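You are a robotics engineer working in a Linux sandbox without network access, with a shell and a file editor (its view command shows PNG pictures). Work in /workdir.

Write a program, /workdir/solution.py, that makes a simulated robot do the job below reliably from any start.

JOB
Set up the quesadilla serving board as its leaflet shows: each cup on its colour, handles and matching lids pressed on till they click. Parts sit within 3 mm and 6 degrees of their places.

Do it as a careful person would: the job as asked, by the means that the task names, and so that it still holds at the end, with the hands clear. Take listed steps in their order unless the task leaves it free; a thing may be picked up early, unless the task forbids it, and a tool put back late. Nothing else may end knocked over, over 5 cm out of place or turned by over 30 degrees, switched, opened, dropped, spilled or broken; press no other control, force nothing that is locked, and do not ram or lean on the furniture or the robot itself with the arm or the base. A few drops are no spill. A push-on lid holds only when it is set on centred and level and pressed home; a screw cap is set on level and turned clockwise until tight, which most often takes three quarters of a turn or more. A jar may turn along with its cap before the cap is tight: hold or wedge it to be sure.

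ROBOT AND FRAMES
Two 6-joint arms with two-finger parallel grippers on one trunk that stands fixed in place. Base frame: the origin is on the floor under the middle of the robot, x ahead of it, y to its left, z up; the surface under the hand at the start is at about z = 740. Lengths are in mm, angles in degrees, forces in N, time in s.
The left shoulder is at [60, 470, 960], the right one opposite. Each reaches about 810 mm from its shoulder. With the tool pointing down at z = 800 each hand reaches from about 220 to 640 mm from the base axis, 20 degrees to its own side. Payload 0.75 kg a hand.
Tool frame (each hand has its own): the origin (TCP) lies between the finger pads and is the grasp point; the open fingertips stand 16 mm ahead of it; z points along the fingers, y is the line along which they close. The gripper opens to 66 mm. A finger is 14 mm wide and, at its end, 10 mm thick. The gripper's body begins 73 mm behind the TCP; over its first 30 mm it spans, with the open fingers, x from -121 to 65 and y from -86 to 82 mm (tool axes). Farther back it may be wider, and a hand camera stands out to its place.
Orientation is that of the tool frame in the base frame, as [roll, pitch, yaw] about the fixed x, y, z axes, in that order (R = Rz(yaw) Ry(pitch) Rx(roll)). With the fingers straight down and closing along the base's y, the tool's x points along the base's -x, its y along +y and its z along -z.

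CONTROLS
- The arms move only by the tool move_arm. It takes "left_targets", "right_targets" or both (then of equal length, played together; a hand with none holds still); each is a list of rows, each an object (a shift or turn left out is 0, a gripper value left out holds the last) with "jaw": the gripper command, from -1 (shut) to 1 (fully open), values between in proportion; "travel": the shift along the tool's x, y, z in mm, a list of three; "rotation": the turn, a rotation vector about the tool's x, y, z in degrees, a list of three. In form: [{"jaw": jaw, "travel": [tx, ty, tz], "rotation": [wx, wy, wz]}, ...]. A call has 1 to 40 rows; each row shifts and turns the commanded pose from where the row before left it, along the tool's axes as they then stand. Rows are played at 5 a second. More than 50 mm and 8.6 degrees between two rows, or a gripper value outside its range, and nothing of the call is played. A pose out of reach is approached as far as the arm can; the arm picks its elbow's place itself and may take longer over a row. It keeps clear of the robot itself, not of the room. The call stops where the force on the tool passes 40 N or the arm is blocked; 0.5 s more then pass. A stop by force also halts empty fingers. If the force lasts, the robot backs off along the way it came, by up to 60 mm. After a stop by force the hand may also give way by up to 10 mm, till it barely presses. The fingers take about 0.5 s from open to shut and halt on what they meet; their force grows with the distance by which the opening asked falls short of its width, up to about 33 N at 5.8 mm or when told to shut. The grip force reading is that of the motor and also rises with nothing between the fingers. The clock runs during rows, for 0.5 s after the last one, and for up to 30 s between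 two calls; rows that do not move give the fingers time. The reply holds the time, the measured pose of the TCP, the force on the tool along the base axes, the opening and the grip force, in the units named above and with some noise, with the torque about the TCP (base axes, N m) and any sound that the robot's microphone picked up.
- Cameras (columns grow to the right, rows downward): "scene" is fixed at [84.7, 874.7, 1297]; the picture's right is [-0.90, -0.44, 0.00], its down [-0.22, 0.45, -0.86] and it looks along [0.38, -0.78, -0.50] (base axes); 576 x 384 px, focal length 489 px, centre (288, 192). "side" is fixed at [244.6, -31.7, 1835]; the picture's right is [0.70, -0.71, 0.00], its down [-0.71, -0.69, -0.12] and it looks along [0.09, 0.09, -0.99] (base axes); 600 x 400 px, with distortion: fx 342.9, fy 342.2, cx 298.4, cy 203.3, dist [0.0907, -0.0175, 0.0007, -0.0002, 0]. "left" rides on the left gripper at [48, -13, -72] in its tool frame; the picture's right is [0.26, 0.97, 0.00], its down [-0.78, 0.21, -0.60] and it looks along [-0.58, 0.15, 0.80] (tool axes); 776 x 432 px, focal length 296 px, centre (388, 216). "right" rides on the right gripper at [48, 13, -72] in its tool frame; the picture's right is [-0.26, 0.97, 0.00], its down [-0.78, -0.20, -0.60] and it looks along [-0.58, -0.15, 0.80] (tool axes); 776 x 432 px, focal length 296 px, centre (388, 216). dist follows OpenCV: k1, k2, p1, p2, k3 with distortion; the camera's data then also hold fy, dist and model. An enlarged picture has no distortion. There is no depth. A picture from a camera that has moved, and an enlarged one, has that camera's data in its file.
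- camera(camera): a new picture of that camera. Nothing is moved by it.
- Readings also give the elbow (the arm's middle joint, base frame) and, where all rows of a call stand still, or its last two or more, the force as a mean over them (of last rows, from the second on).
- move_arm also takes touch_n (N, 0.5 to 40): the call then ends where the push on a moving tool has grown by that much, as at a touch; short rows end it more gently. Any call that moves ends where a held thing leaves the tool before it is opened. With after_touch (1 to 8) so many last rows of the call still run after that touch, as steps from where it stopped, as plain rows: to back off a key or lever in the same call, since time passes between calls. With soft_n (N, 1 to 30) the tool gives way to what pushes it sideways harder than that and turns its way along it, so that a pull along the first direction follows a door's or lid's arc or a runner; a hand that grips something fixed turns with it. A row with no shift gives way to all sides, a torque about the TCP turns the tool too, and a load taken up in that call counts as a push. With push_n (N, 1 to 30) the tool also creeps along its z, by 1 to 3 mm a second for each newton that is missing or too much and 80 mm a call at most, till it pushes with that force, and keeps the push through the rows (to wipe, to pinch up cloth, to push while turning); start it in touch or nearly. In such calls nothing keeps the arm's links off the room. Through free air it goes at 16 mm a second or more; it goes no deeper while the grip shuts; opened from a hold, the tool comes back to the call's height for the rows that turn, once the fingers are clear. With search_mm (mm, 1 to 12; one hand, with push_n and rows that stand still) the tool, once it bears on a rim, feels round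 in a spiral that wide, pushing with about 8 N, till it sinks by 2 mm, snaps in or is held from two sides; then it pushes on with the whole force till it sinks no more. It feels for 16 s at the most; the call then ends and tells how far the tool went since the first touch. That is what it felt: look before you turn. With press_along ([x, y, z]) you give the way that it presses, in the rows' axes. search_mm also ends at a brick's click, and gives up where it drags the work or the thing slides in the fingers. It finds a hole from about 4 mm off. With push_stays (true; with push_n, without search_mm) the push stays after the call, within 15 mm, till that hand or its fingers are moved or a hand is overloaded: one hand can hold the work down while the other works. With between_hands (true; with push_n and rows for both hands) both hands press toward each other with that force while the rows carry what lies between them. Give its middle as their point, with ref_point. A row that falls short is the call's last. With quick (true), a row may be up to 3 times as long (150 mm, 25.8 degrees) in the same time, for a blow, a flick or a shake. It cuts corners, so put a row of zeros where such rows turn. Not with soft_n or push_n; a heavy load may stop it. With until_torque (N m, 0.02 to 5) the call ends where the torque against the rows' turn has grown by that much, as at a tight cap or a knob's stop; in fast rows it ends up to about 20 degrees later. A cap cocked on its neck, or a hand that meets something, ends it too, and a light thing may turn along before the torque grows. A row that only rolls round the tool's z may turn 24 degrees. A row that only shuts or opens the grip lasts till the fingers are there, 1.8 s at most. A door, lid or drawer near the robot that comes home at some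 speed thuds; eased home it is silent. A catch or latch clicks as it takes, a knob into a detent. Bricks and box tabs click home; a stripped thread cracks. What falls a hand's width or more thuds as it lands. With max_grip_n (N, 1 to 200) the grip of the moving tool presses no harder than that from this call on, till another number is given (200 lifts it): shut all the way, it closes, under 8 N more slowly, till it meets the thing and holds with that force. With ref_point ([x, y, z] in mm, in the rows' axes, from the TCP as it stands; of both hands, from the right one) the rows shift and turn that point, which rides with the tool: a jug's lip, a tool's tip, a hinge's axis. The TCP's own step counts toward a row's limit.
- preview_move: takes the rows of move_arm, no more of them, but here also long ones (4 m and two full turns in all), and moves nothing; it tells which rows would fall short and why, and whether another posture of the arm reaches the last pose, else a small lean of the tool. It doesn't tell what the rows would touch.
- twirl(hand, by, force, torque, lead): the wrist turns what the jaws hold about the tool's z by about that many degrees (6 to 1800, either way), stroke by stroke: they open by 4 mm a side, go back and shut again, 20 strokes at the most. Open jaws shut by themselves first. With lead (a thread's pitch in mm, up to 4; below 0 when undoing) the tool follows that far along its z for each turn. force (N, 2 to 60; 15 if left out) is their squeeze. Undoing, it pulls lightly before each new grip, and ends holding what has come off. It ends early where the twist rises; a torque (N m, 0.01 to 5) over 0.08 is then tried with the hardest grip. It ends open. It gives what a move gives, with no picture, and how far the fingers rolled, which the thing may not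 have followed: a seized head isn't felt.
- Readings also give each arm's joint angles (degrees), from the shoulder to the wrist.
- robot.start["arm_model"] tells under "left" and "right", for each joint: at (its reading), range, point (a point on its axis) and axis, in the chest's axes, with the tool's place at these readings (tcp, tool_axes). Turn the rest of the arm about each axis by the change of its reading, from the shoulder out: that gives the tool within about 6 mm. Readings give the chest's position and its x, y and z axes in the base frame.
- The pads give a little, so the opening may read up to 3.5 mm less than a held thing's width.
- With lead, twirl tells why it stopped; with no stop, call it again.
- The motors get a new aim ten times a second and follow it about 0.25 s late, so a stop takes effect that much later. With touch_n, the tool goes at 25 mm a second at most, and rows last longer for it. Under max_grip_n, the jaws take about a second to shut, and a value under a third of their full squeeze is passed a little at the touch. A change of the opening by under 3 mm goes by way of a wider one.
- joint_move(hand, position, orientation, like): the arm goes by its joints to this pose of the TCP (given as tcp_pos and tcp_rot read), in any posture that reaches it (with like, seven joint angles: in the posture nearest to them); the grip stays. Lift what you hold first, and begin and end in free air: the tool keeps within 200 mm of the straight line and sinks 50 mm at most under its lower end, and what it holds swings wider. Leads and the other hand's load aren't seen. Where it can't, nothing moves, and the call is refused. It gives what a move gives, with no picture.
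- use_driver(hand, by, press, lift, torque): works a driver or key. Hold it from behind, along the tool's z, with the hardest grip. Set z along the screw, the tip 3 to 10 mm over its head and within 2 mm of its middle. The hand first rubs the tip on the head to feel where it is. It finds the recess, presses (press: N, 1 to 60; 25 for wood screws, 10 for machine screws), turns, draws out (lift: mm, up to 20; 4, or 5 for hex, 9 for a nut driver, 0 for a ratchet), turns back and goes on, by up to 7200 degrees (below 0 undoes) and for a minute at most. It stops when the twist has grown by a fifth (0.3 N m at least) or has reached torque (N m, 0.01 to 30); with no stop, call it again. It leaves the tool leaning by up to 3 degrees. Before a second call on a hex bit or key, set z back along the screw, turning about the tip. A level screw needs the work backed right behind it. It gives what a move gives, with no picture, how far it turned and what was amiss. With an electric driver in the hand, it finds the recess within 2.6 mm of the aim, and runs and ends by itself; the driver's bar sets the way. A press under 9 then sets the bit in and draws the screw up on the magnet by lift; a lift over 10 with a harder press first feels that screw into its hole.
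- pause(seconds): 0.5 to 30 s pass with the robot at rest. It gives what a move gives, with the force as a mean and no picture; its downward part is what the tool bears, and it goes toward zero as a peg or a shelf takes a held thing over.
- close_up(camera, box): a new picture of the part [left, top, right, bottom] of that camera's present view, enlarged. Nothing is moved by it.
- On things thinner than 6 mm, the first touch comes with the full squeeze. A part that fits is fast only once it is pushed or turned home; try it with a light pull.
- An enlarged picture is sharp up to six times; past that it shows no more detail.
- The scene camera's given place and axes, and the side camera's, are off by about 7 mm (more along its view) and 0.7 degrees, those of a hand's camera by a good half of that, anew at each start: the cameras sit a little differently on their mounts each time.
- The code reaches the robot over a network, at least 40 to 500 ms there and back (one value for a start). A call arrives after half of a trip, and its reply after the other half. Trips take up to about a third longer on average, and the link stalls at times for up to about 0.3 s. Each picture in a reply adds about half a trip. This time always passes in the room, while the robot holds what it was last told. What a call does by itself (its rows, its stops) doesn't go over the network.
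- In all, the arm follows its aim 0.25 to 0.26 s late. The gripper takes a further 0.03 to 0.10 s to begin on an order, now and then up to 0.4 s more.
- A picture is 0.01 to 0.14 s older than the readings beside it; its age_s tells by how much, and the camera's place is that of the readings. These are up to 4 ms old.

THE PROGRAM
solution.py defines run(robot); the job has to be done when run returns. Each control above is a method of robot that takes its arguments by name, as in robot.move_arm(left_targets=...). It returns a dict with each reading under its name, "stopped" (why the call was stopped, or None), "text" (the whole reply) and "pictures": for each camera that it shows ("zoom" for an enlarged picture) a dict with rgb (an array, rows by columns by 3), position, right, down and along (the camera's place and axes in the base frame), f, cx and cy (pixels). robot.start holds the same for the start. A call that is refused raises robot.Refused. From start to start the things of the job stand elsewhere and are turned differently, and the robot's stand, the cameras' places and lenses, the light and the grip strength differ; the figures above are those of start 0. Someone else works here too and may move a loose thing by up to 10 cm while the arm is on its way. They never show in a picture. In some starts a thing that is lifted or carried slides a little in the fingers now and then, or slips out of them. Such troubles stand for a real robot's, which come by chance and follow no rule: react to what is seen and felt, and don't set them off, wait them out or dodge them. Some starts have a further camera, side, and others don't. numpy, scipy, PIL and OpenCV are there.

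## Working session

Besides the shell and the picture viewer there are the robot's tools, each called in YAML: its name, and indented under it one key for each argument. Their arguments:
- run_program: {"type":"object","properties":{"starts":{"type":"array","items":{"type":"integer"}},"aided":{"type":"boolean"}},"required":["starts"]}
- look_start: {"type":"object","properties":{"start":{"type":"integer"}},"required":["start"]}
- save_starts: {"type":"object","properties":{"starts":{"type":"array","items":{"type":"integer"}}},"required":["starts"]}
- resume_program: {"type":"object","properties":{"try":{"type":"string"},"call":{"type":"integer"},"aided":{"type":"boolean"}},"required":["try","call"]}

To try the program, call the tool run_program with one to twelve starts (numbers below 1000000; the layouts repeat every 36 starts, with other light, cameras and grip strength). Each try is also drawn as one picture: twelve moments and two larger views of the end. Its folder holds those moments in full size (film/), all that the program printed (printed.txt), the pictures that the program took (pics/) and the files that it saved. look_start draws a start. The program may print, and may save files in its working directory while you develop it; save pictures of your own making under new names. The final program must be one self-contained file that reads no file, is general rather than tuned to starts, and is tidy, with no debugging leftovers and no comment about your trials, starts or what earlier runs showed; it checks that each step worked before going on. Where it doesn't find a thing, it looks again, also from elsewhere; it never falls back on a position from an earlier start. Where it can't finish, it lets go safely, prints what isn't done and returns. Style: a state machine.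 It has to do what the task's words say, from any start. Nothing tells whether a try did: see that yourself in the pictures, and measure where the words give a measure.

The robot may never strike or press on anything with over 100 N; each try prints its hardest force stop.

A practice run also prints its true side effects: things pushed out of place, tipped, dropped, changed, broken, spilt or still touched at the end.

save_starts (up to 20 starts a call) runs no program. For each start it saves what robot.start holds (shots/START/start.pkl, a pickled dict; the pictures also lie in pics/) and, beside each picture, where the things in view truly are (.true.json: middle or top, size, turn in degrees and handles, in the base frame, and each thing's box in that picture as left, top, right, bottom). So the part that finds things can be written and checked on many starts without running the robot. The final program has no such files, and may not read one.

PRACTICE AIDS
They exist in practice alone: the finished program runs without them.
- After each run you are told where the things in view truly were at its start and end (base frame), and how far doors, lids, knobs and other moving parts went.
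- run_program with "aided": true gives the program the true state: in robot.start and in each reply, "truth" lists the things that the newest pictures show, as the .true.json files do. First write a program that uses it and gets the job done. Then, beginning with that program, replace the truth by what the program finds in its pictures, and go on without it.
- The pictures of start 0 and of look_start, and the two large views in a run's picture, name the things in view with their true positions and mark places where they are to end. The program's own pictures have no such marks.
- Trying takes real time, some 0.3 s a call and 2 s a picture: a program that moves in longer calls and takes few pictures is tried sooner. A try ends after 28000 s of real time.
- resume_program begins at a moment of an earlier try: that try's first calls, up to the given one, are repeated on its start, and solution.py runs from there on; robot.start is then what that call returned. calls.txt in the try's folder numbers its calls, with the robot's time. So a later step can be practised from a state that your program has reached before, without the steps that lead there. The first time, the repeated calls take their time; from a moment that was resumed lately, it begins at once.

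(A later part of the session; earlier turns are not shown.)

```bash
cd /workdir/dev; cat p2_shapes.py p3_seeing.py
```

```text
# ---------------------------------------------------------------- the things of the job

TABLE_Z, BOARD_Z = 740.0, 764.0
SLOTS = [-112.0 + 29 * k for k in range(5)]
WELL_U, HOLE_U, PEG_U, PEG_V = 54.0, 105.0, 143.0, 36.0
LANES = {"red": -63.0, "white": 0.0, "green": 63.0}
DARKER, YELLOWER = (-1, 0, 0), (0, 0, 1)
TINT = {"red": (0, 1, 0), "white": (0.7, -0.5, -0.5), "green": (0, -1, 0)}


def rectangle(x0, x1, y0, y1, z=0.0):
    return [(x0, y0, z), (x1, y0, z), (x1, y1, z), (x0, y1, z)]


class BoardShape(Shape):
    """The board, with its origin in the middle of its top and x toward the wells."""

    def __init__(self):
        marks = [loop(rectangle(u - 3.6, u + 3.6, -25.6, 25.6), 3, DARKER, trim=1) for u in SLOTS]
        for colour, v in LANES.items():
            marks += [circle(WELL_U, v, -9.6, 14, 3, TINT[colour]), circle(WELL_U, v, 0, 24, 4, DARKER, 0.4),
                      circle(HOLE_U, v, 0, 4.8, 2, DARKER)]
        marks.append(loop(rectangle(-160, 160, -100, 100), 6, DARKER, 0.5, trim=2))
        super().__init__([Solid(box(-160, 160, -100, 100, -24, 0), drawn=False)], marks)

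    def seen_marks(self, eye):
        place, inward = self.marks[:, :3], self.marks[:, 6:9]
        at_top = place + (eye - place) * (place[:, 2:] / (place[:, 2:] - eye[2]))
        sunk = (place[:, 2] < 0) & (np.linalg.norm((at_top - place - 14 * inward)[:, :2], axis=1) > 22.5)
        facing = ((eye - place) * inward).sum(1) < 0
        near_side = (self.marks[:, 12] == 0.5) & facing
        return self.marks[~(sunk | near_side)]


def cup_shape(colour):
    wall, rim = lathe([(20.2, 0), (23.4, 18), (25.2, 31.8)]), lathe([(26, 31.8), (26, 32.7), (25.1, 33.6)])
    return Shape([Solid(wall, drawn=False), Solid(rim)], [circle(0, 0, 33.6, 22.8, 2, weight=0.7)], TINT[colour], 0.8)


def lid_shape(colour):
    return Shape([Solid(lathe([(26.7, 5), (26.7, 8.1), (26, 8.8)])), Solid(lathe([(7.4, 8.8), (7.4, 21.6)], 16), 1.5),
                  Solid(lathe([(8.3, 21.6), (8.3, 23.5), (7.3, 24.5)], 16), 1.5)], contrast=TINT[colour], crease=0.3)


def rounded(x, z, radius, count=5):
    """A quarter circle that rounds the corner at (x, z)."""
    return [(x - radius + radius * np.cos(a), z - radius + radius * np.sin(a)) for a in np.linspace(0, np.pi / 2, count)]


def handle_shape():
    bar = np.vstack([box(-49.7 + 6.9 - y, 49.7 - 6.9 + y, -y, y, 32.3 - z, 32.3 + z) for y, z in rounded(6.9, 5.8, 3.5, 3)])
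    posts = [Solid(lathe([(7.9, 0), (7.9, 26.5)], 16, x)) for x in (-PEG_V, PEG_V)]
    return Shape([Solid(bar)] + posts, contrast=DARKER, crease=0)


def divider_shape():
    plate = [(side * x, z) for side in (1, -1) for x, z in rounded(41, 45.8, 8) + [(41, 12)]]
    return Shape([Solid(slab(plate, 5.8)), Solid(box(-25, 25, -2.9, 2.9, 0, 12))], crease=0.7)


def spoon_shape():
    dish = [np.insert(ring(k, 24)[:, :2] * (11.2, 16.1) + (0, 68.5), 1, y, axis=1)
            for k, y in ((1, -2.45), (0.945, -0.2), (0.66, 1.8), (0.35, 2.75))]
    return Shape([Solid(lathe([(3.9, 0), (3.9, 55.6)], 12), 2.5), Solid(np.vstack(dish), 1.2)], crease=0.1)


def quesadilla_shape():
    arc, inner = (ring(1, 32)[:17, :2] * size for size in ((51.9, 50.8), (51.1, 49.1)))
    seams = [np.r_[np.insert(a + t * (b - a), 1, side * 4.6), np.insert(unit(b - a), 1, 0), 0, -side, 0, YELLOWER, 1]
             for side in (1, -1) for a, b in zip(arc, arc[1:]) for t in (1 / 6, 3 / 6, 5 / 6)]
    layers = [Solid(slab(inner, 9.1), 0.7)] + [Solid(slab(arc, 2.8) + (0, y, 0)) for y in (-5.95, 5.95)]
    return Shape(layers, [np.array(seams)], [YELLOWER, (0, 0, 0), (0, 0, 0)], crease=0)


FINGER_WEDGE = np.array([(x, y, 16.0) for x in (8.2, -1.7) for y in (0.1, 1.95)]
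                        + [(x, y, -36.4) for x in (18.65, -20.7) for y in (5.4, 25.0)])
FINGER_ROOT = np.array([(x, y, z) for x, z, y0, y1 in ((18, -36, 5, 25), (-21, -36, 5, 25), (25, -46, 6, 30),
                                                       (28, -58, 6, 32), (25, -75, 6, 34), (-32, -60, 6, 32),
                                                       (-32, -75, 6, 34)) for y in (y0, y1)], float)
FINGERTIP = np.array([3.3, 0.0, 16.0])
FINGER = [Solid(FINGER_WEDGE), Solid(FINGER_ROOT)]
HAND_BODY = [Solid(box(*sides), drawn=False) for sides in ((-122, -30, -28, 28, -140, -92), (-32, 32, -86, 86, -115, -73),
                                                           (30, 66, -32, 32, -105, -68), (-45, 45, -45, 45, -230, -110))]


@functools.lru_cache(maxsize=None)
def fingers(opening, drawn=False):
    return Shape([Solid((piece + (0, opening / 2, 0)) * (1, side, 1), 1.0, drawn and piece is FINGER_WEDGE)
                  for side in (1, -1) for piece in (FINGER_WEDGE, FINGER_ROOT)], contrast=DARKER, crease=0)


class Kind:
    """A sort of part. Its origin is the middle of its foot, and x is its long axis. It is gripped across y
    at grip_z, where it is so wide, with the jaws open by spare more; it enters its seat by depth."""

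    def __init__(self, name, shape, colour=None, width=0.0, grip_z=0.0, spare=0.0, squeeze=0.0, depth=0.0, round_=False):
        self.name, self.shape, self.colour, self.round = name, shape, colour, round_
        self.title, self.clicks = f"{colour} {name}" if round_ else name, name in ("handle", "lid")
        self.width, self.grip_z, self.spare, self.squeeze, self.depth = width, grip_z, spare, squeeze, depth
        self.height = shape.corners[:, 2].max()
        self.turns = range(0, 360, 15) if round_ else (0, 180)
        self.leans = sorted(range(0 if round_ or name == "spoon" else -56, 57, 8), key=abs)


BOARD = Kind("board", BoardShape())
RACK = Kind("rack", Shape([Solid(box(-72.4, 72.4, -96.5, 48.7, 0, 18))], crease=0.7), "grey")
HANDLE = Kind("handle", handle_shape(), "black", 14, 33, 18, 200, 10)
DIVIDER = Kind("divider", divider_shape(), None, 6, 35, 12, 200, 12)
SPOON = Kind("spoon", spoon_shape(), None, 7, 46, 14, 200, 14)
QUESADILLA = Kind("quesadilla", quesadilla_shape(), "orange", 15, 44, 10, 15, 34)
CUPS = {c: Kind("cup", cup_shape(c), c, 52, 29, 14, 20, 9, True) for c in LANES}
LIDS = {c: Kind("lid", lid_shape(c), c, 16, 19, 18, 200, 5, True) for c in LANES}
RACK_SEATS = ([(DIVIDER, flat(30 * k - 60, 0, 6, 90)) for k in range(5)]
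              + [(SPOON, flat(50 * k - 50, -80, 4)) for k in range(3)])
LEAFLET_STEPS = [
    [(HANDLE, flat(u, 0, 0, 90)) for u in (-PEG_U, PEG_U)],
    [(DIVIDER, flat(u, 0, -12, 90)) for u in SLOTS],
    [(CUPS[c], flat(WELL_U, v, -9)) for c, v in LANES.items()],
    [(LIDS[c], flat(WELL_U, v, 19.5)) for c, v in LANES.items()],
    [(SPOON, flat(HOLE_U, v, -14)) for v in LANES.values()],
    [(QUESADILLA, flat(u + 14.5, 0, 0, 90)) for u in SLOTS[:4]],
]


class Thing:
    """Something in the room. If it stands in a carrier (the board, the rack or a hand), it moves with that."""

    def __init__(self, kind, local=None, carrier=None):
        self.kind, self.local, self.carrier = kind, local, carrier

    @property
    def located(self):
        return self.local is not None and (self.carrier is None or self.carrier.located)

    @property
    def T(self):
        return self.carrier.T @ self.local if self.carrier else self.local

    def put(self, T, carrier=None):
        self.carrier, self.local = carrier, inv(carrier.T) @ T if carrier else T


class Seat(Thing):
    """A place for a part, which it enters by depth. One that belongs to no step of the leaflet is a stop on the way."""

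    def __init__(self, kind, local, carrier, depth=0.0, step=None):
        super().__init__(kind, local, carrier)
        self.depth, self.step = depth, step
        self.part, self.tries, self.correction = None, 0, 0.0


# ---------------------------------------------------------------- finding things

class Plan:
    """A level grid over a part of the table, onto which views are laid."""

    def __init__(self, x0, x1, y0, y1, cell):
        self.cell, self.corner = cell, np.array([x0, y0], float)
        self.y, self.x = np.mgrid[y0:y1:cell, x0:x1:cell]

    def lay(self, view, image, z):
        """The image as it lies on the plane at height z, and where that plane is in sight."""
        points = np.stack([self.x, self.y, z + 0 * self.x], -1)
        pixels = view.project(points).astype(np.float32)
        ahead = (points - view.eye) @ view.frame[:3, 2] > 30
        free = cv2.remap(view.free, pixels, None, cv2.INTER_NEAREST, borderValue=0) * ahead
        return cv2.remap(image, pixels, None, cv2.INTER_LINEAR, borderMode=cv2.BORDER_REPLICATE), free.astype(np.float32)

    def correlate(self, maps, points, weights, yaw):
        """For each place of a turned pattern of points: the sum of the maps under them, with their weights."""
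        cells = np.rint(apply(turn(2, yaw), points)[:, :2] / self.cell).astype(int)
        half = np.abs(cells).max()
        total = 0
        for image, weight in zip(maps, weights):
            kernel = np.zeros((2 * half + 1, 2 * half + 1), np.float32)
            np.add.at(kernel, (cells[:, 1] + half, cells[:, 0] + half), weight)
            total = total + cv2.filter2D(image, -1, kernel, borderType=cv2.BORDER_CONSTANT)
        return total

    def peaks(self, scores, yaws, z, count, apart):
        """The best poses in a stack of score maps, one for each yaw."""
        scores = np.array(scores)
        best, found = scores.max(0), []
        for _ in range(count):
            row, column = np.unravel_index(best.argmax(), best.shape)
            x, y = self.x[row, column], self.y[row, column]
            found.append((float(best[row, column]), flat(x, y, z, yaws[scores[:, row, column].argmax()])))
            best[np.hypot(self.x - x, self.y - y) < apart] = -np.inf
        return found


def sweep_board(view, plan, yaws, marks):
    """Poses at which the board's marks match the slopes of brightness and redness in a view."""
    image, free = plan.lay(view, view.smooth(1.0), BOARD_Z - 2)
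    image, free = cv2.GaussianBlur(image, (0, 0), 1.0), cv2.erode(free, np.ones((3, 3)))
    maps = []
    for channel in (0, 1):
        slope = [cv2.Sobel(image[..., channel], -1, *order) / 8 for order in ((1, 0), (0, 1))]
        maps += [s / (np.hypot(*slope) + 0.05) * free for s in slope]
    scores = []
    for yaw in yaws:
        inward = apply(turn(2, yaw), marks[:, 6:9])
        weights = [inward[:, axis] * marks[:, 9 + channel] * marks[:, 12] for channel in (0, 1) for axis in (0, 1)]
        scores.append(plan.correlate(maps, marks[:, :3], weights, yaw) / marks[:, 12].sum())
    return plan.peaks(scores, yaws, BOARD_Z, 4, 20)


def about(frame, T, sigma):
    """Nudges of T that amount to nudges of another frame with the given standard deviations."""
    D = inv(frame) @ T
    R, p = D[:3, :3].T, D[:3, 3]
    swing = np.cross(np.eye(3), p).T * RAD
    return np.block([[R, R @ swing], [np.zeros((3, 3)), R]]) * np.asarray(sigma, float)


class Calibration:
    """What turns one arm's readings into true poses: joint offsets, a last small nudge, the camera's mount."""

    SPREAD = np.array([1.5, 1.5, 1.5, 2.5, 2.5, 2.5, 1.0, 1.0, 1.0, 0.3, 0.3, 0.3])

    def __init__(self, hand):
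        self.hand, self.values, self.mount = hand, np.zeros(12), nominal_mount(hand)

    def true(self, reading, values=None):
        values = self.values if values is None else values
        return nudge(forward(self.hand, inverse(self.hand, reading) + values[:6]), values[6:])

    def reading(self, true):
        return forward(self.hand, inverse(self.hand, true @ inv(nudge(np.eye(4), self.values[6:]))) - self.values[:6])

    def view(self, picture, hand_shape):
        reading = camera_frame(picture) @ inv(nominal_mount(self.hand))
        tool = self.true(reading)
        view = View(picture, tool @ self.mount, [(hand_shape, tool)])
        view.reading, view.tool = reading, tool
        return view

    def fit_mount(self, picture, opening):
        """Finds the camera's place on the hand from the fingers' outline."""
        nominal = nominal_mount(self.hand)
        fit = track([View(picture, nominal)], fingers(opening, True), np.eye(4), [4, 3, 4, 0.35, 0.35, 0.35])
        if fit.support > 0.65:
            self.mount = inv(fit.T) @ nominal
        return fit.support > 0.65


class Sighting:
    """The board's pose in a hand's tool frame, at a reading of that arm."""

    def __init__(self, calibration, view, fit):
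        self.calibration, self.reading, self.board = calibration, view.reading, inv(view.tool) @ fit.T
        noise = about(view.tool, fit.T, [0.4, 0.4, 0.4, 0.12, 0.12, 0.12])
        covariance = np.linalg.inv(fit.information + 1e-4 * np.eye(6)) + noise @ noise.T
        self.whiten = np.linalg.cholesky(np.linalg.inv(covariance)).T


def calibrate(calibrations, sightings, board):
    """Adjusts both arms and the board's place to all sightings; returns the board and each sighting's misfit."""
    def misfits(x):
        placed = flat(x[0], x[1], BOARD_Z, x[2])
        values = {c: x[3 + 12 * i:15 + 12 * i] for i, c in enumerate(calibrations)}
        return np.array([s.whiten @ offset(s.calibration.true(s.reading, values[s.calibration]) @ s.board, placed)
                         for s in sightings])

    spread = np.tile(Calibration.SPREAD, len(calibrations))
    start = np.concatenate([[board[0, 3], board[1, 3], yaw_of(board)]] + [c.values for c in calibrations])
    x = least_squares(lambda x: np.r_[misfits(x).ravel(), x[3:] / spread], start, xtol=1e-5, ftol=1e-5).x
    for i, calibration in enumerate(calibrations):
        calibration.values = x[3 + 12 * i:15 + 12 * i]
    return flat(x[0], x[1], BOARD_Z, x[2]), np.sqrt((misfits(x) ** 2).mean(1))


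def ramp(value, zero, one):
    return np.clip((value - zero) / (one - zero), 0, 1)


def colours(view):
    """How well each pixel fits each of the things' colours, judged against the table's colour in that view."""
    if not view.classes:
        features = view.smooth(0.8)
        laid, free = Plan(280, 720, -520, 480, 6.0).lay(view, features, TABLE_Z)
        sample = laid[free > 0]
        if len(sample) > 100:
            sample = sample[(sample[:, 2] > 0.09) & (np.abs(sample[:, 1] - 0.13) < 0.14)
                            & (sample[:, 0] > 0.8 * np.percentile(sample[:, 0], 85))]
        table = np.median(sample, 0) if len(sample) > 60 else np.array([1.9, 0.14, 0.2])
        light, red, yellow = (features[..., 0] / table[0]) ** 2, features[..., 1] - table[1], features[..., 2] - table[2]
        pale = ramp(yellow / table[2], -0.25, -0.55) * ramp(red, 0.08, 0.02) * ramp(red, -0.32, -0.24)
        view.classes = {
            "red": ramp(red, 0.3, 0.45) * ramp(yellow, 0.25, 0.1),
            "green": ramp(red, -0.14, -0.26) * ramp(yellow, -0.1, 0.02),
            "white": pale * ramp(light, 0.5, 0.75) * ramp(yellow, -0.42, -0.32),
            "grey": pale * ramp(light, 1.15, 0.95) * ramp(light, 0.2, 0.3) * ramp(red, -0.03, -0.09),
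            "black": ramp(light, 0.45, 0.3) * ramp(np.abs(red + 0.08), 0.2, 0.12) * ramp(yellow, 0.02, -0.06),
            "orange": ramp(yellow / table[2], 0.6, 1.5) * ramp(red, -0.12, -0.04) * ramp(light, 0.25, 0.45),
        }
    return view.classes


def patch(x0, x1, y0, y1, step=4.0):
    return np.array([(x, y, 0) for x in np.arange(x0, x1 + 0.1, step) for y in np.arange(y0, y1 + 0.1, step)])


def bar(x0, x1, y):
    """Points along both sides of a part, from x0 to x1 on either end."""
    return np.array([(x * sx, y * sy, 0) for x in np.arange(x0, x1 + 0.1, 3) for sx in (1, -1) for sy in (1, -1)])


DISC = np.vstack([ring(6, 6), ring(13, 12), ring(20, 18)])
# For each sort of thing: the yaws to try, and level layers (height, points with its colour, points without).
PATTERNS = {
    "cup": ((0,), [(28, DISC, ring(35, 30))]),
    "lid": ((0,), [(9, DISC, ring(33, 30))]),
    "handle": (range(0, 180, 8), [(35, bar(0, 45, 2), np.vstack([bar(0, 45, 17), bar(60, 66, 2)]))]),
    "quesadilla": (range(0, 180, 8), [(50, bar(0, 20, 1.5), bar(0, 20, 13)), (40, bar(28, 38, 1.5), bar(28, 38, 13)),
                                      (24, bar(44, 50, 1.5), bar(60, 66, 1.5))]),
    "rack": (range(0, 360, 6), [(18, np.vstack([patch(-66, 66, -92, -48), bar(66, 69, 0), bar(66, 69, 20)]),
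                                 np.vstack([patch(-70, 70, -108, -104), patch(80, 84, -95, 45), patch(-84, -80, -95, 45),
                                            patch(-70, 70, 56, 60)]))]),
}


def mosaic(views, plan, colour, z):
    """How well the colour fits each cell of a level plane, by the views that see it best."""
    total, weight = 0, 1e-3
    for view in views:
        image, free = plan.lay(view, colours(view)[colour].astype(np.float32), z)
        height = view.eye[2] - z
        distance = np.sqrt((plan.x - view.eye[0]) ** 2 + (plan.y - view.eye[1]) ** 2 + height ** 2)
        quality = free * (height / distance) ** 4 * (300 / distance) ** 2
        total, weight = total + image * quality, weight + quality
    return (total / weight).astype(np.float32)


def sweep_colour(views, plan, kind, count, floor=TABLE_Z):
    """The poses at which a thing's colour pattern fits best, with their scores."""
    yaws, layers = PATTERNS[kind.name]
    scores = 0
    for z, inside, outside in layers:
        image = mosaic(views, plan, kind.colour, floor + z)
        weights = np.r_[np.full(len(inside), 1 / len(inside)), np.full(len(outside), -1 / len(outside))] / len(layers)
        scores = scores + np.array([plan.correlate([image], np.vstack([inside, outside]), [weights], yaw) for yaw in yaws])
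    return plan.peaks(scores, yaws, floor, count, 20)


def best_views(views, shape, T, count, blockers=()):
    """The views that show most of a shape, most closely and from above."""
    points = apply(T, shape.corners[::max(1, len(shape.corners) // 24)])

    def worth(view):
        ray = view.eye - points.mean(0)
        return view.sees(points, blockers).mean() ** 3 * (ray[2] / norm(ray)) / max(norm(ray), 150)
    ranked = sorted(((worth(view), i) for i, view in enumerate(views)), reverse=True)[:count]
    return [views[i] for value, i in ranked if value > 0.25 * ranked[0][0] and value > 1e-4]
```

```bash
cd /workdir/dev; cat p4_arm.py p5_plan.py p6_world.py
```

```text
# ---------------------------------------------------------------- moving an arm

LIMITS = np.array([[-100, -110, 18.5, -150, 12, -170], [100, -13, 160, 150, 120, 170]], float)
WIDE_OPEN = 66.0
CLEAR_Z = 848.0


class Trouble(Exception):
    """A step did not go as it should."""


def within_limits(q, slack=0.0):
    return bool((q > LIMITS[0] - slack).all() and (q < LIMITS[1] + slack).all())


def can_reach(hand, T):
    return norm(wrist(hand, T)) < REACH and within_limits(inverse(hand, T))


def drawn_in(hand, T, spare=0.0):
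    """The pose, drawn level toward the shoulder as far as is needed to reach it."""
    w = wrist(hand, T)
    room = np.sqrt(max((REACH - spare) ** 2 - w[2] ** 2, 1.0))
    return shift(*(w[:2] * min(0.0, room / norm(w[:2]) - 1))) @ T


def heading(hand, point):
    way = np.asarray(point, float) - SHOULDER[hand]
    return np.arctan2(way[1], way[0]) / RAD


def parked(hand):
    point = (340, 500 * SIDE[hand], 1030)
    return flat(*point, heading(hand, point)) @ pose(DOWN)


def peering(hand, point, distance, yaw=0.0, lean=0.0):
    """A pose from which the hand's camera sees a point, clear of the fingers. The line of sight is turned
    by yaw from the arm's heading and leans by lean, and also outward as far as the arm needs."""
    sight = turn(2, yaw) @ turn(1, -lean) @ pose(DOWN) @ shift(z=-distance) @ turn(1, 14) @ shift(*-nominal_mount(hand)[:3, 3])
    for outward in range(0, 60, 3):
        T = flat(*point, heading(hand, point)) @ turn(1, -outward) @ sight
        if can_reach(hand, T):
            return T
    return None


def line(A, B, step, twist=0.0):
    """Poses from after A up to B. The twist is the part of the turn that is made about the upright."""
    rest = rotvec(inv(A) @ turn(2, -twist) @ B)
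    count = int(max(1, np.ceil(max(norm(B[:3, 3] - A[:3, 3]) / step, (abs(twist) + norm(rest)) / (0.2 * step)))))
    return [pose(turn(2, twist * t)[:3, :3] @ A[:3, :3] @ rot(rest * t), A[:3, 3] + t * (B[:3, 3] - A[:3, 3]))
            for t in np.arange(1, count + 1) / count]


def swing(hand, A, B, step):
    """A way from A to B that keeps a held part upright, or else one on which all joints turn evenly."""
    qa, qb = inverse(hand, A), inverse(hand, B)
    near = (qb[0] - qa[0]) - (qb[5] - qa[5])
    D = B[:3, :3] @ A[:3, :3].T
    twist = np.arctan2(D[1, 0] - D[0, 1], D[0, 0] + D[1, 1]) / RAD
    twist += 360 * round((near - twist) / 360)
    way = [drawn_in(hand, T, -4.0) for T in line(A, B, step, twist)]
    joints = np.array([qa] + [inverse(hand, T) for T in way])
    if within_limits(joints, 3.5) and np.abs(np.diff(joints, axis=0)).max() < 30:
        return way
    return [forward(hand, q) for q in np.linspace(qa, qb, len(way) + 2)[1:]]


class Arm:
    """One arm. Poses given to it are true ones. Its joints stick, so each is commanded ahead of where it
    is to come to rest, by a lead that depends on the way it moves; a trim takes up the rest."""

    LEADS = np.array([[-0.15, 0.0, -0.7, -0.15, -0.25, -0.2], [0.15, -0.35, -0.05, 0.2, 0.25, 0.2]])
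    SLACK = np.array([[0.08, 0.5, 0.25, 0.15, 0.15, 0.15], [0.08, 0.12, 0.25, 0.15, 0.15, 0.15]])
    EASY = np.array([0, -0.9, -0.5, 0, 0, 0])
    located = True

    def __init__(self, robot, hand):
        self.robot, self.hand, self.calibration = robot, hand, Calibration(hand)
        self.rising, self.lifting_lead = np.ones(6, bool), -2.3
        self.bias, self.load, self.sounds = np.zeros(3), None, []
        self.take(robot.start)
        self.lose_command()

    def take(self, reply):
        self.reply, self.opening = reply, reply[self.hand + "_opening"]
        turned = Rotation.from_euler("xyz", reply[self.hand + "_tcp_rot"], degrees=True).as_matrix()
        self.reading = pose(turned, reply[self.hand + "_tcp_pos"] + self.bias)
        self.hear(reply)

    def hear(self, reply):
        heard = " ".join(re.findall("^heard.*", reply["text"], re.MULTILINE))
        self.sounds += [(sound, self.reading) for sound in re.findall("snap|click|pop", heard)]

    def clicked(self):
        """Whether the last sound was that of something going home."""
        return bool(self.sounds) and self.sounds[-1][0] != "pop"

    def lose_command(self, lag=0.0):
        """A push or a stop of either arm sets the commanded pose anew, to about the measured one."""
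        self.command = forward(self.hand, inverse(self.hand, self.reading) + lag)
        self.trim, self.anchored = np.zeros(3), False

    @property
    def tool(self):
        return self.calibration.true(self.reading)

    T = tool

    def look(self):
        reply = self.robot.camera(camera=self.hand)
        self.picture = reply["pictures"][self.hand]
        self.hear(reply)
        view = self.calibration.view(self.picture, fingers(round(self.opening)))
        self.bias = self.bias + np.clip(0.2 * (view.reading - self.reading)[:3, 3], -0.05, 0.05)
        self.reading = view.reading
        return view

    def play(self, rows, **options):
        """Plays rows; returns why they were cut short, if they were."""
        for first in range(0, len(rows), 40):
            self.take(self.robot.move_arm(**{self.hand + "_targets": rows[first:first + 40]}, **options))
            stopped = self.reply["stopped"] or ("out of reach" if "out of reach" in self.reply["text"] else None)
            if stopped or "push_n" in options or "touch_n" in options:
                self.lose_command(self.EASY * bool(self.reply["stopped"]))
                return stopped
        return None

    def rows_to(self, command):
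        rows = []
        for T in line(self.command, command, 42.0):
            step, self.command = offset(self.command, T), T
            rows.append({"travel": step[:3].tolist(), "rotation": step[3:].tolist()})
        return rows

    def follow(self, poses, rest=1, jaws=None, learn=True, **options):
        """Moves through the poses, one in each row."""
        q, rows = inverse(self.hand, self.reading), []
        first = q[1]
        for T in poses:
            aim = self.calibration.reading(T)
            target = inverse(self.hand, aim)
            self.rising = target - q > np.where(self.rising, -self.SLACK[0], self.SLACK[1])
            q = np.where((target > q) == self.rising, target, q)
            lead = np.where(self.rising, self.LEADS[1], self.LEADS[0])
            lever = norm(wrist(self.hand, aim)[:2]) / 500
            lead[1] += 0.0 if self.rising[1] else self.lifting_lead * lever
            rows += self.rows_to(shift(*self.trim) @ forward(self.hand, target + lead))
        if jaws is not None:
            rows[0]["jaw"] = jaw_value(jaws)
        stopped = self.play(rows + [{}] * rest, **options)
        if stopped or norm((aim - self.reading)[:3, 3]) > 35:
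            raise Trouble(f"the {self.hand} arm did not get there: {stopped or 'it is held back'}")
        reached = inverse(self.hand, self.reading)
        if learn and not self.rising[1]:
            self.lifting_lead += 0.4 * np.clip(target[1] - reached[1], -1, 1) * (reached[1] < first - 0.5)
            learn, reached[1] = reached[1] > first - 2, target[1]
        if learn:
            self.trim = np.clip(self.trim + 0.6 * (aim - forward(self.hand, reached))[:3, 3], -12, 12)

    def move(self, T, step, **options):
        self.follow(line(self.tool, T, step), **options)

    def settle(self, T, within):
        """Comes down to a pose, and corrects itself till it is that near to it, without rising again."""
        sunk = 0.0
        for _ in range(4):
            self.move(shift(z=sunk) @ T, 2.5)
            too_high = (self.tool - T)[2, 3]
            if apart(self.tool, T) < within and too_high < within + 0.7 or too_high < -4 or self.clicked():
                break
            self.trim[2] += 0.4 * max(0.0, sunk - too_high)
            sunk = min(sunk, too_high)

    def lift(self, height):
        """Goes straight up, gently at first."""
        A = self.tool
        self.move(shift(z=8) @ A, 3, learn=False)
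        self.trim[:2] += 0.7 * np.clip((A - self.tool)[:2, 3], -5, 5)
        self.follow(line(shift(z=8) @ A, shift(z=18) @ A, 5) + line(shift(z=18) @ A, shift(z=height) @ A, 10), learn=self.anchored)

    def press(self, force, **options):
        """Pushes straight down; tells whether a click was heard."""
        if not self.rising[1]:
            self.play(self.easing())
        down = -UP @ self.tool[:3, :3]
        if not self.play([{}] * (3 if options else 8), push_n=force, press_along=down.tolist(), **options) and force > 5:
            self.play([{"travel": (1.5 * down).tolist()}] * 5, touch_n=0.5)
        return self.clicked()

    def holds(self, kind):
        return max(kind.width - 4, 1.0) < self.opening < kind.width + 2.5

    def travel(self, T, jaws=None):
        """Goes to a pose, over all that stands on the table."""
        points = np.vstack([FINGER_WEDGE] + [solid.corners for solid in HAND_BODY]
                           + ([apply(self.load.local, self.load.kind.shape.corners)] if self.load else []))

        def raised(P):
            return drawn_in(self.hand, shift(z=max(0.0, CLEAR_Z - apply(P, points)[:, 2].min())) @ P, -4.0)

        A, step = self.tool, 30.0 if self.load else 40.0
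        up, over = raised(A), raised(T)
        if not self.anchored:
            self.follow(line(A, up, step), learn=False)
            self.anchor()
            A = up = self.tool
        across = [raised(P) for P in swing(self.hand, up, over, step)]
        self.follow(line(A, up, step) + across + [over] + line(over, T, 0.7 * step), rest=2, jaws=jaws)

    def anchor(self):
        """Makes the commanded pose known again."""
        self.command = drawn_in(self.hand, self.command, 3.0)
        angles = Rotation.from_matrix(self.command[:3, :3]).as_euler("xyz", degrees=True)
        self.take(self.robot.joint_move(hand=self.hand, position=self.command[:3, 3].tolist(), orientation=angles.tolist(),
                                        like=list(self.reply[self.hand + "_joint angles"])))
        self.trim, self.anchored = np.zeros(3), True

    def easing(self):
        """Rows that take the strain off the joints, so that the hand doesn't spring."""
        self.rising[1] = True
        return self.rows_to(forward(self.hand, inverse(self.hand, self.reading) + self.EASY))

    def set_jaws(self, opening, squeeze=200.0):
        self.play(self.easing() + [{"jaw": jaw_value(opening)}, {}], max_grip_n=squeeze)


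def jaw_value(opening):
    return float(np.clip(2 * opening / WIDE_OPEN - 1, -1, 1))


# ---------------------------------------------------------------- planning grips

class Room:
    """The things as obstacles for the hand. The fingers may nudge a part aside by the give."""

    def __init__(self, things, give):
        self.give = give
        self.cloud = np.vstack([apply(thing.T, thing.kind.shape.skin) for thing in things])
        self.slabs = [(thing.kind.shape.solids[0], inv(thing.T)) for thing in things if thing.kind in (BOARD, RACK)]

    def gap(self, solids, points, corners, give=0.0):
        gaps = [solid.depth(points).min(initial=99.0) + give for solid in solids] + [corners[:, 2].min() - TABLE_Z]
        return min(gaps + [slab_.depth(apply(back, corners)).min() for slab_, back in self.slabs])

    def crowding(self, T, opening):
        """A cost for how near the fingers and the hand's body come to things."""
        points = apply(inv(T), self.cloud[np.linalg.norm(self.cloud - T[:3, 3], axis=1) < 190])
        mirrored = np.c_[points[:, 0], np.abs(points[:, 1]) - opening / 2, points[:, 2]]
        finger = self.gap(FINGER, mirrored[np.abs(points[:, 0]) < 45], apply(T, fingers(round(opening)).corners), self.give)
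        corners = apply(T, np.vstack([solid.corners for solid in HAND_BODY]))
        body = self.gap(HAND_BODY, points[points[:, 2] < -45], corners)
        if finger < 0.5 or body < 3:
            return np.inf
        at_leaflet = (corners[:, 0] - 0.3 * (corners[:, 2] - TABLE_Z)).max() - 700
        return (6 * ramp(finger, 6, 0) ** 2 + 6 * ramp(body, 16, 2) ** 2 + 8 * ramp(at_leaflet, 0, 50) ** 2
                + 3 * ramp(corners[:, 2].min(), 785, 755))


Grip = collections.namedtuple("Grip", "cost pose opening")
Carry = collections.namedtuple("Carry", "cost hand grip held")
NO_GRIP, NO_CARRY = Grip(np.inf, None, None), Carry(np.inf, None, None, None)
PADS = shift(*FINGERTIP - (0, 0, 7))


def grip_on(kind, lean, twist=0.0):
    """A way to grip a part, with the tool's pose in the part's frame. The tool leans about the line along
    which the jaws close. If it is also twisted about the upright, the closing jaws turn the part that much."""
    G = flat(0, 0, kind.grip_z, twist) @ turn(1, -lean) @ pose(DOWN) @ inv(PADS)
    return Grip(2.0 * bool(twist) + (twist / 18) ** 2, G, kind.width + kind.spare + 0.6 * abs(twist))


def clamped(held, G):
    """A part's pose in the hand for a grip G. From the planned grip it can only slide in the plane of the pads."""
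    return inv(nudge(held, offset(held, G) * (1, 0, 1, 0, 1, 0)))


def letting_go(kind, held):
    return Grip(0.0, held, kind.width + kind.spare * (1.0 if kind.name == "cup" else 0.6))


def looking(hand, kind, T, near):
    """Where the tool halts to look at what it is to grip at pose T. From far it sees both ends of a quesadilla."""
    up, back, aside = (14, 18, 0) if near else (20, 50, 30 * (kind is QUESADILLA))
    return drawn_in(hand, shift(z=up) @ T @ shift(x=aside, z=-back))


def strain(hand, T):
    """A cost for how near to its limits the arm comes at a pose and while lifting from it."""
    if not (can_reach(hand, T) and can_reach(hand, shift(z=45) @ T)
            and within_limits(inverse(hand, drawn_in(hand, shift(z=105) @ T)), 3.0)):
        return np.inf
    q = inverse(hand, T)
    return 3 * ramp(norm(wrist(hand, T)), 540, REACH) ** 2 + (q[5] / 150) ** 4 + (q[3] / 110) ** 4 + ramp(q[4], 40, 12)


def stance(room, hand, kind, T, grips, leaving):
    """The cheapest of the grips on a part that is at a pose; the part's symmetry adds more of them."""
    options = [Grip(cost + strain(hand, T @ turn(2, yaw) @ G), turn(2, yaw) @ G, opening)
               for cost, G, opening in grips for yaw in kind.turns]
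    best = NO_GRIP
    for cost, G, opening in sorted(options, key=lambda option: option.cost):
        if cost >= best.cost:
            break
        cost += room.crowding(T @ G, opening)
        if cost < best.cost and not leaving:
            cost += 0.5 * sum(room.crowding(looking(hand, kind, T @ G, near), WIDE_OPEN) for near in (True, False))
        if cost < best.cost:
            best = Grip(cost, G, opening)
    return best


def plan_carry(room, kind, source, target, twists=(0,), limit=np.inf):
    """The cheapest way for one hand to take a part from one pose to another."""
    best = NO_CARRY
    for lean in kind.leans:
        base, held = (lean / 25) ** 2, grip_on(kind, lean).pose
        for hand in HANDS:
            if base < min(best.cost, limit):
                cost = base + stance(room, hand, kind, target, [letting_go(kind, held)], True).cost
                if cost < min(best.cost, limit):
                    grip = stance(room, hand, kind, source, [grip_on(kind, lean, twist) for twist in twists], False)
                    if cost + grip.cost < min(best.cost, limit):
                        ways = [turn(2, yaw) @ held for yaw in kind.turns]
                        best = Carry(cost + grip.cost, hand, grip, min(ways, key=lambda G: norm(offset(G, grip.pose)[3:])))
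    return best


def twists_of(world, part):
    """How far a part can be turned where it stands."""
    if part.carrier or part.kind.round:
        return (0,)
    return [0] + [twist for twist in (12, -12, 24, -24, 36, -36, 48, -48) if world.is_free(part, part.T @ turn(2, twist))]


def plan_move(world, parts, goal, stops, give):
    """Which of the parts to take, how, and where to: to the goal, or first to a stop from which it can be passed on."""
    best, cost, kind = (None, None, None), np.inf, goal.kind
    rooms = {part: Room(world.things(part), give) for part in parts}
    for part in parts:
        carry = plan_carry(rooms[part], kind, part.T, goal.T, twists_of(world, part), cost)
        if carry.cost < cost:
            best, cost = (part, carry, goal), carry.cost
    for part in (part for part in parts if part.carrier is not world.board or cost == np.inf):
        for stop in stops if cost > 9 else ():
            onward = plan_carry(rooms[part], kind, stop.T, goal.T, limit=cost - 5)
            if onward.hand:
                carry = plan_carry(rooms[part], kind, part.T, stop.T, twists_of(world, part), cost - 5 - onward.cost)
                if carry.hand:
                    best, cost = (part, carry, stop), carry.cost + onward.cost + 5
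    return best


# ---------------------------------------------------------------- what is known of the table

def upright(T, z):
    return flat(T[0, 3], T[1, 3], z, yaw_of(T))


class World:
    """The board, the rack and the parts, as far as they have been found."""

    def __init__(self):
        self.board, self.rack = Thing(BOARD), Thing(RACK)
        self.parts = [Thing(kind, local, self.rack) for kind, local in RACK_SEATS]
        self.parts += [Thing(kind) for step in LEAFLET_STEPS for kind, _ in step if kind.colour]
        self.board_yaw, self.mistaken = 0.0, []

    def things(self, *left_out):
        return [thing for thing in [self.board, self.rack] + self.parts if thing.located and thing not in left_out]

    def missing(self):
        return [thing for thing in [self.board, self.rack] + self.parts if thing.local is None]

    def riders(self, thing):
        return [part for part in self.parts if part.carrier is thing]

    def shape(self, thing):
        """A thing's shape, together with all that stands in it."""
        return Group([(thing.kind.shape, np.eye(4))] + [(part.kind.shape, part.local) for part in self.riders(thing)])

    def blockers(self, thing, T):
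        return [(other.kind.shape, other.T) for other in self.things(thing, *self.riders(thing)) if apart(other.T, T) < 260]

    def fit(self, views, thing, T, sigma):
        return track(views, self.shape(thing), T, sigma, self.blockers(thing, T))

    def fit_standing(self, views, thing, T, shifted, turned):
        """Fits a thing that stands on the table, allowing for what the calibration leaves."""
        T = upright(T, BOARD_Z if thing is self.board else TABLE_Z + 2 * (thing.kind is QUESADILLA))
        own = np.diag([shifted, shifted, 2.0 * (thing.kind is QUESADILLA), 0, 0, 0 if thing.kind.round else turned])
        spread = np.hstack([own, about(views[-1].tool, T, [0, 0, 1.0, 0.2, 0.2, 0])])
        return self.fit(views, thing, T, spread[:, spread.any(0)])

    def candidates(self, views, plan, thing):
        if thing is self.board:
            outline = BOARD.shape.marks[BOARD.shape.marks[:, 12] == 0.5]
            yaws = self.board_yaw + np.arange(-45, 46, 3)
            return [(1.0, T) for view in views for _, T in sweep_board(view, plan, yaws, outline)]
        wanted = sum(other.kind is thing.kind for other in self.parts)
        return sweep_colour(views, plan, thing.kind, 4 * wanted + 5) if thing.kind.colour else []

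    def spot(self, views, plan, thing):
        """The likeliest poses of a thing in the views, each with its merit, best first."""
        found = []
        for score, T in self.candidates(views, plan, thing):
            near = best_views(views, self.shape(thing), T, 2) if score > 0.15 and self.is_free(thing, T) else []
            fits = [self.fit_standing([view], thing, T, 5, 5) for view in near]
            fits = [fit for fit in fits if fit.seen > 15]
            if fits:
                agreed = len(fits) == 2 and apart(fits[0].T, fits[1].T) < 8
                merit = np.mean([fit.support for fit in fits]) * min(1.0, 0.5 + score) * (1.0 if agreed else 0.8)
                doubted = any(kind is thing.kind and apart(place, T) < 25 for kind, place in self.mistaken)
                found.append((merit - 0.15 * doubted, fits[0].T))
        return sorted(found, key=lambda item: -item[0])

    def find(self, views, plan, enough):
        """Looks for all missing things in the views. Returns places that are worth a closer look."""
        hints, spotted = [], {}
        for thing in self.missing():
            if thing.kind not in spotted:
                spotted[thing.kind] = self.spot(views, plan, thing)
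            free = [(merit, T) for merit, T in spotted[thing.kind] if self.is_free(thing, T)]
            if free and free[0][0] > enough:
                thing.put(free[0][1])
            else:
                hints += [T[:3, 3] for merit, T in free[:2] if merit > 0.28]
        return hints

    def is_free(self, thing, T, *left_out):
        """Whether a thing at this pose would keep clear of the known ones."""
        corners = thing.kind.shape.corners
        core = apply(T, np.vstack([scale * corners + (1 - scale) * corners.mean(0) for scale in (0.2, 0.6)]))
        return not any(solid.depth(apply(inv(other.T), core)).min() < 0
                       for other in self.things(thing, *self.riders(thing), *left_out) for solid in other.kind.shape.solids)
```

```bash
cd /workdir/dev; cat lg.sh; cat devlog.py; cat x1.py; cat rec.py; wc -l /workdir/runs/017_start5/log.txt; grep -n -i "spoon" /workdir/runs/017_start5/log.txt | head -80
```

```text
#!/bin/bash
# lg.sh RUN [from to]: short log, or the full log between two call numbers
d=$(ls -d /workdir/runs/$1* /tmp/mock/$1 2>/dev/null|head -1)
if [ -z "$2" ]; then grep -e '=====' -e 'play push' -e '!!' -e 'RELEASE' -e heard -e 'out of reach' -e checked -e 'spot' $d/log.txt | sed -e 's/ | stopped in row . (.* hand)//' -e 's/play push_n=/P/' -e 's/ search_mm=/s/' -e 's/ grip [0-9.]*//' -e 's/the \(left\|right\) went:/went/' -e 's/  */ /g' | cut -c1-170
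else awk -v a=$2 -v b=$3 '$1>=a && $1<=b' $d/log.txt | sed 's/  */ /g' | cut -c1-220; fi
"dev only: logging hooks, applied to the solution's globals"
import numpy as np, cv2, os, dbg, types, time, builtins, pickle
np.set_printoptions(suppress=True,precision=1,linewidth=220,floatmode='fixed')
def hook(g,robot,pics=True):
    S=types.SimpleNamespace(**g); Arm,World,Job=g['Arm'],g['World'],g['Job']
    os.makedirs('dbg',exist_ok=True); log=open('log.txt','w'); st={'quiet':0}
    def say(*a): print(robot.n,*a,file=log,flush=True)
    def pr(*a): say('!!',*a); builtins.print(robot.n,*a)
    g['say']=say; g['print']=pr
    follow=Arm.follow
    def f(s,poses,*a,**k):
        try: return follow(s,poses,*a,**k)
        finally:
            T=s.tool; W=poses[-1]
            say('move',s.hand[0],len(poses),W[:3,3],'err',T[:3,3]-W[:3,3],'%.1f'%S.norm(S.rotvec(T@S.inv(W))),'Fz',s.reply[s.hand+'_contact_force'][2],'op',s.opening,sound(s.reply))
    Arm.follow=f
    def sound(r):
        t=[l for l in r['text'].split('\n') if not l.startswith(('left_','right_','time_s','chest')) and l.strip() and 'joints allow' not in l]
        return ' | '.join(t).replace('; the commanded pose is now the measured one','').replace('tool went since the first touch','went').replace('it sank and bears again, or is held from two sides','sank')[:300]
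    play=Arm.play
    def p(s,rows,**k):
        r=play(s,rows,**k)
        if k: say('play',' '.join('%s=%s'%(a,b) for a,b in k.items() if a!='press_along'),s.tool[:3,3],'op',s.opening,'grip',s.reply[s.hand+'_grip_force'],'F',np.array(s.reply[s.hand+'_contact_force']),sound(s.reply))
        return r
    Arm.play=p
    fit=World.fit; cnt=[0]
    def w(s,views,thing,T,sigma,*a,**k):
        r=fit(s,views,thing,T,sigma,*a,**k)
        if st['quiet']: return r
        cnt[0]+=1
        say('fit',cnt[0],thing.kind.title,'sup %.2f seen %.0f share %.2f'%(r.support,r.seen,r.share),'d',S.offset(T,r.T),'at',r.T[:3,3])
        if pics:
            im=dbg.draw(S,views[0],[(s.shape(thing),r.T,s.blockers(thing,r.T))]); cv2.putText(im,'%d #%d %s %.2f'%(robot.n,cnt[0],thing.kind.title,r.support),(5,425),0,.6,(0,255,0),2)
            cv2.imwrite('dbg/%03d.jpg'%cnt[0],im)
        return r
    World.fit=w
    spot=World.spot
    def sp(s,views,plan,thing,*a):
        st['quiet']+=1
        try: r=spot(s,views,plan,thing,*a)
        finally: st['quiet']-=1
        say('spot',thing.kind.title,' '.join('%.2f(%d,%d,%d)'%(m,T[0,3],T[1,3],S.yaw_of(T)) for m,T in r[:7])); return r
    World.spot=sp
    look=Arm.look; snaps=open('snaps.pkl','wb')
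    def lk(s):
        v=look(s); J=st.get('job')
        if J:
            W=J.world; allt=[W.board,W.rack]+W.parts
            pickle.dump(dict(n=robot.n,hand=s.hand,frame=v.frame,tool=v.tool,op=s.opening,state=st['state'],part=allt.index(J.part) if J.part else -1,truth=getattr(robot,'truth',None),cal=(s.calibration.values,s.calibration.mount),
              things=[(t.kind.title,t.T.copy() if t.located else None,'table' if t.carrier is None else 'hand' if isinstance(t.carrier,Arm) else t.carrier.kind.name) for t in allt]),snaps); snaps.flush()
        return v
    Arm.look=lk
    known={}
    def true_offset(seat):
        T=getattr(robot,'truth',None); T=T['things'] if isinstance(T,dict) else T or []
        for t in T:
            if t['name']=='serving board': known['B']=S.flat(*t['centre'][:2],764,t['yaw'])
        if 'B' not in known or not seat.located: return ''
        B=known['B']; B=B if abs((S.yaw_of(B)-S.yaw_of(seat.carrier.T)+180)%360-180)<90 else B@S.turn(2,180)
        B=S.flat(*B[:3,3],S.yaw_of(B)); P=B@seat.local@S.shift(z=seat.kind.height/2)
        c=[t for t in T if seat.kind.name in t['name'] and S.norm(np.array(t['centre'])-P[:3,3])<25]
        return 'TRUE %s yaw %.0f tilt %s'%(S.apply(S.inv(P),c[0]['centre']),(c[0]['yaw']-S.yaw_of(B)+90)%180-90,c[0]['tilt']) if c else ''
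    step=Job.step
    def stp(s,state):
        n=st['state']=state.name; st['job']=s
        if n=='APPROACH': say('=====',s.part.kind.title,'from',s.part.T[:3,3],'to',s.seat.local[:2,3],'' if s.seat is s.goal else 'RELAY',s.carry.hand,'cost %.1f lean %.0f open %.0f'%(s.carry.cost,180-S.lean_of(s.carry.held),s.carry.grip.opening))
        elif n=='RELEASE': say('--',n,'height %.1f'%s.height(),'off',(s.arm.load.T-s.target())[:2,3])
        elif n!='CHOOSE': say('--',n)
        before=list(s.unchecked)
        r=step(s,state)
        for part,seat in before if n=='CHECK' else ():
            if (part,seat) not in s.unchecked: say('checked',part.kind.title,min((S.offset(seat.local@S.turn(2,a),part.local) for a in (0,180)),key=lambda e:S.norm(e[3:]) if not part.kind.round else 0) if part.located else 'LOST','ok' if seat.part else 'NOT OK' if seat is s.goal else '-',true_offset(seat))
        return r
    Job.step=stp
    return say
import rec, devlog
def run(robot):
    robot=rec.Recorder(robot); say=devlog.hook(globals(),robot); J=Job(robot); J.run(); print(robot.n,'calls',round(robot.t))
"dev only: record every call and reply; replay them offline"
import pickle, numpy as np, cv2, os, time
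class Recorder:
    def __init__(s,robot):
        s._r=robot; s.start=robot.start; s.Refused=robot.Refused; s.n=0; s.f=open('rec.pkl','wb'); pickle.dump(('start',{},robot.start),s.f); s.t=0; s.truth=None
    def __getattr__(s,name):
        fn=getattr(s._r,name)
        def call(**k):
            t=time.time()
            try: r=fn(**k)
            except s.Refused as e:
                pickle.dump((name,k,str(e)),s.f); s.f.flush(); raise
            s.n+=1; s.t+=time.time()-t
            q=dict(r)
            if r.get('pictures') and r.get('truth'): s.truth=r['truth']
            if r.get('pictures'): q['pictures']={c:{**p,'rgb':cv2.imencode('.png',p['rgb'],[cv2.IMWRITE_PNG_COMPRESSION,1])[1]} for c,p in r['pictures'].items()}
            pickle.dump((name,k,q),s.f); s.f.flush(); return r
        return call
def load(path):
    out=[]
    with open(os.path.join(path,'rec.pkl'),'rb') as f:
        while True:
            try: out.append(pickle.load(f))
            except EOFError: return out
def unpack(r):
    if isinstance(r,dict) and r.get('pictures'):
        r=dict(r); r['pictures']={c:{**p,'rgb':p['rgb'] if p['rgb'].ndim==3 else cv2.imdecode(p['rgb'],1)} for c,p in r['pictures'].items()}
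    return r
class End(BaseException): pass
class Replay:
    class Refused(Exception): pass
    def __init__(s,path,stop=10**9):
        s.log=load(path); s.start=s.log[0][2]; s.n=0; s.i=0; s.stop=stop
    def __getattr__(s,name):
        def call(**k):
            s.i+=1
            if s.i>=len(s.log) or s.n>=s.stop: raise End('end of record')
            nm,kk,r=s.log[s.i]
            if nm!=name or set(kk)!=set(k): raise End(f'diverged at {s.n+1}: {name} {list(k)} vs {nm} {list(kk)}')
            if isinstance(r,str): raise s.Refused(r)
            s.n+=1; return unpack(r)
        return call
1114 /workdir/runs/017_start5/log.txt
549:405 ===== spoon from [337.8 401.4 744.7] to [105.0  63.0]  left cost 2.3 lean 32 open 21
567:423 fit 145 spoon sup 0.65 seen 43 share 0.47 d [-0.1 -0.6  1.0 -1.2  0.4  0.3] at [457.1 -24.6 832.2]
568:423 fit 146 spoon sup 0.65 seen 42 share 0.46 d [ 0.6  0.1  4.0 -0.1  0.0 -0.1] at [456.5 -24.0 835.1]
571:425 fit 148 spoon sup 0.47 seen 39 share 0.41 d [-0.3 -0.5  0.5 -0.5  0.5  0.8] at [459.8 -23.5 774.0]
572:425 fit 149 spoon sup 0.60 seen 47 share 0.65 d [-14.3  -0.4   5.2   0.1  12.7   0.3] at [460.2 -37.5 778.5]
583:433 !! INSERT: the spoon does not go down into its place
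590:440 fit 151 spoon sup 0.35 seen 45 share 0.57 d [ 0.2  0.1 -0.4  0.4 -0.6  0.1] at [460.1 -22.7 831.2]
591:440 fit 152 spoon sup 0.54 seen 54 share 0.82 d [-1.3 -0.2  2.4  0.3 -4.8  0.9] at [460.5 -24.2 834.0]
594:442 fit 154 spoon sup 0.50 seen 55 share 0.83 d [-0.1 -0.5  0.1  0.3  0.1  1.0] at [464.9 -32.2 795.9]
595:442 fit 155 spoon sup 0.53 seen 53 share 0.82 d [-0.3 -0.4  0.6  0.4  0.4  1.0] at [464.8 -32.3 796.4]
606:450 !! INSERT: the spoon does not go down into its place
613:457 fit 157 spoon sup 0.31 seen 60 share 0.88 d [-1.7 -0.5  1.8 -1.4  2.3 -0.6] at [464.5 -25.1 841.7]
614:457 fit 158 spoon sup 0.39 seen 59 share 0.71 d [  7.2   0.6 -12.1   1.0 -14.1  -0.2] at [463.5 -16.3 827.8]
617:459 fit 160 spoon sup 0.40 seen 61 share 0.86 d [-1.6 -1.1  2.1 -1.9  2.3 -0.4] at [463.6 -22.5 775.1]
618:459 fit 161 spoon sup 0.27 seen 50 share 0.61 d [  8.3   0.4 -12.1   0.8 -14.2  -0.1] at [462.1 -12.7 760.8]
639:476 fit 165 spoon sup 0.34 seen 133 share 0.80 d [-0.0 -0.1 -0.2  3.1 -2.7 -0.5] at [462.7 -23.3 749.6]
640:476 !! A spoon has not stayed where it was put.
641:476 checked spoon LOST NOT OK
645:480 spot spoon 
719:533 ===== spoon from [346.8 300.4 744.6] to [105.0  63.0]  left cost 2.4 lean 24 open 21
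734:547 fit 186 spoon sup 0.70 seen 29 share 0.33 d [ 0.0 -0.2 -0.4  0.3  0.7  0.3] at [460.8 -23.5 830.2]
735:547 fit 187 spoon sup 0.68 seen 30 share 0.39 d [-5.6 -0.3 -1.3 -0.0  5.3  0.3] at [461.1 -29.1 829.3]
738:549 fit 189 spoon sup 0.72 seen 30 share 0.33 d [-0.2 -0.2 -0.3  0.2  0.2  0.3] at [464.0 -24.4 777.3]
739:549 fit 190 spoon sup 0.72 seen 30 share 0.33 d [-3.4 -0.3 -1.1 -0.0  2.8  0.4] at [464.1 -27.6 776.4]
756:562 fit 194 spoon sup 0.63 seen 122 share 0.81 d [-0.2  0.4  0.3  0.5  0.7 -0.7] at [462.3 -23.7 750.4]
757:562 checked spoon [-0.2  0.4  0.3  0.5  0.7 -0.7] ok
758:562 ===== spoon from [343.2 351.7 744.6] to [105.0   0.0]  left cost 1.1 lean 16 open 21
772:574 fit 197 spoon sup 0.60 seen 60 share 0.53 d [ 0.1  0.0  0.5 -0.2 -0.4 -0.2] at [399.1 -23.0 839.2]
773:574 fit 198 spoon sup 0.66 seen 61 share 0.52 d [-1.3 -0.3  4.2 -0.2 -0.4 -0.2] at [398.7 -21.7 842.9]
776:576 fit 200 spoon sup 0.67 seen 57 share 0.51 d [ 0.4 -0.1  0.2 -0.3 -0.5 -0.2] at [397.5 -25.7 775.0]
777:576 fit 201 spoon sup 0.82 seen 56 share 0.46 d [ 0.3  0.1  0.3  0.0  2.7 -0.0] at [397.7 -25.6 775.2]
797:592 fit 205 spoon sup 0.62 seen 142 share 0.76 d [ 0.0  0.1 -0.2  0.8 -0.0 -1.1] at [399.9 -25.5 750.2]
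798:592 checked spoon [ 0.0  0.1 -0.2  0.8 -0.0 -1.1] ok
802:596 spot spoon 
806:600 spot spoon 
810:604 spot spoon 
814:608 spot spoon 
818:612 spot spoon 
822:616 spot spoon 
826:620 spot spoon 
830:624 spot spoon 
836:631 spot spoon 
840:635 spot spoon 
844:639 spot spoon 
848:643 spot spoon 
852:647 spot spoon 
856:651 spot spoon 
860:655 spot spoon 
864:659 spot spoon 
868:663 spot spoon 
872:667 spot spoon 
876:671 spot spoon 
880:675 spot spoon 
884:679 spot spoon 
888:683 spot spoon 
894:690 spot spoon 
898:694 spot spoon 
902:698 spot spoon 
906:702 spot spoon 
910:706 spot spoon 
914:710 spot spoon 
1093:830 fit 264 spoon sup 0.62 seen 106 share 0.75 d [ 0.0 -0.1 -0.0 -0.1 -0.1 -0.8] at [399.9 -25.7 750.4]
1094:830 fit 265 spoon sup 0.69 seen 159 share 0.79 d [-0.1  0.2  0.0  0.6 -0.2 -0.1] at [462.2 -24.2 750.9]
1095:830 checked spoon [ 0.1  0.0 -0.2  0.7 -0.1 -1.8] ok
1096:830 checked spoon [-0.3  0.7  0.3  1.1  0.5 -0.8] ok
1112:834 !! Not done: a spoon is not in its place.
```

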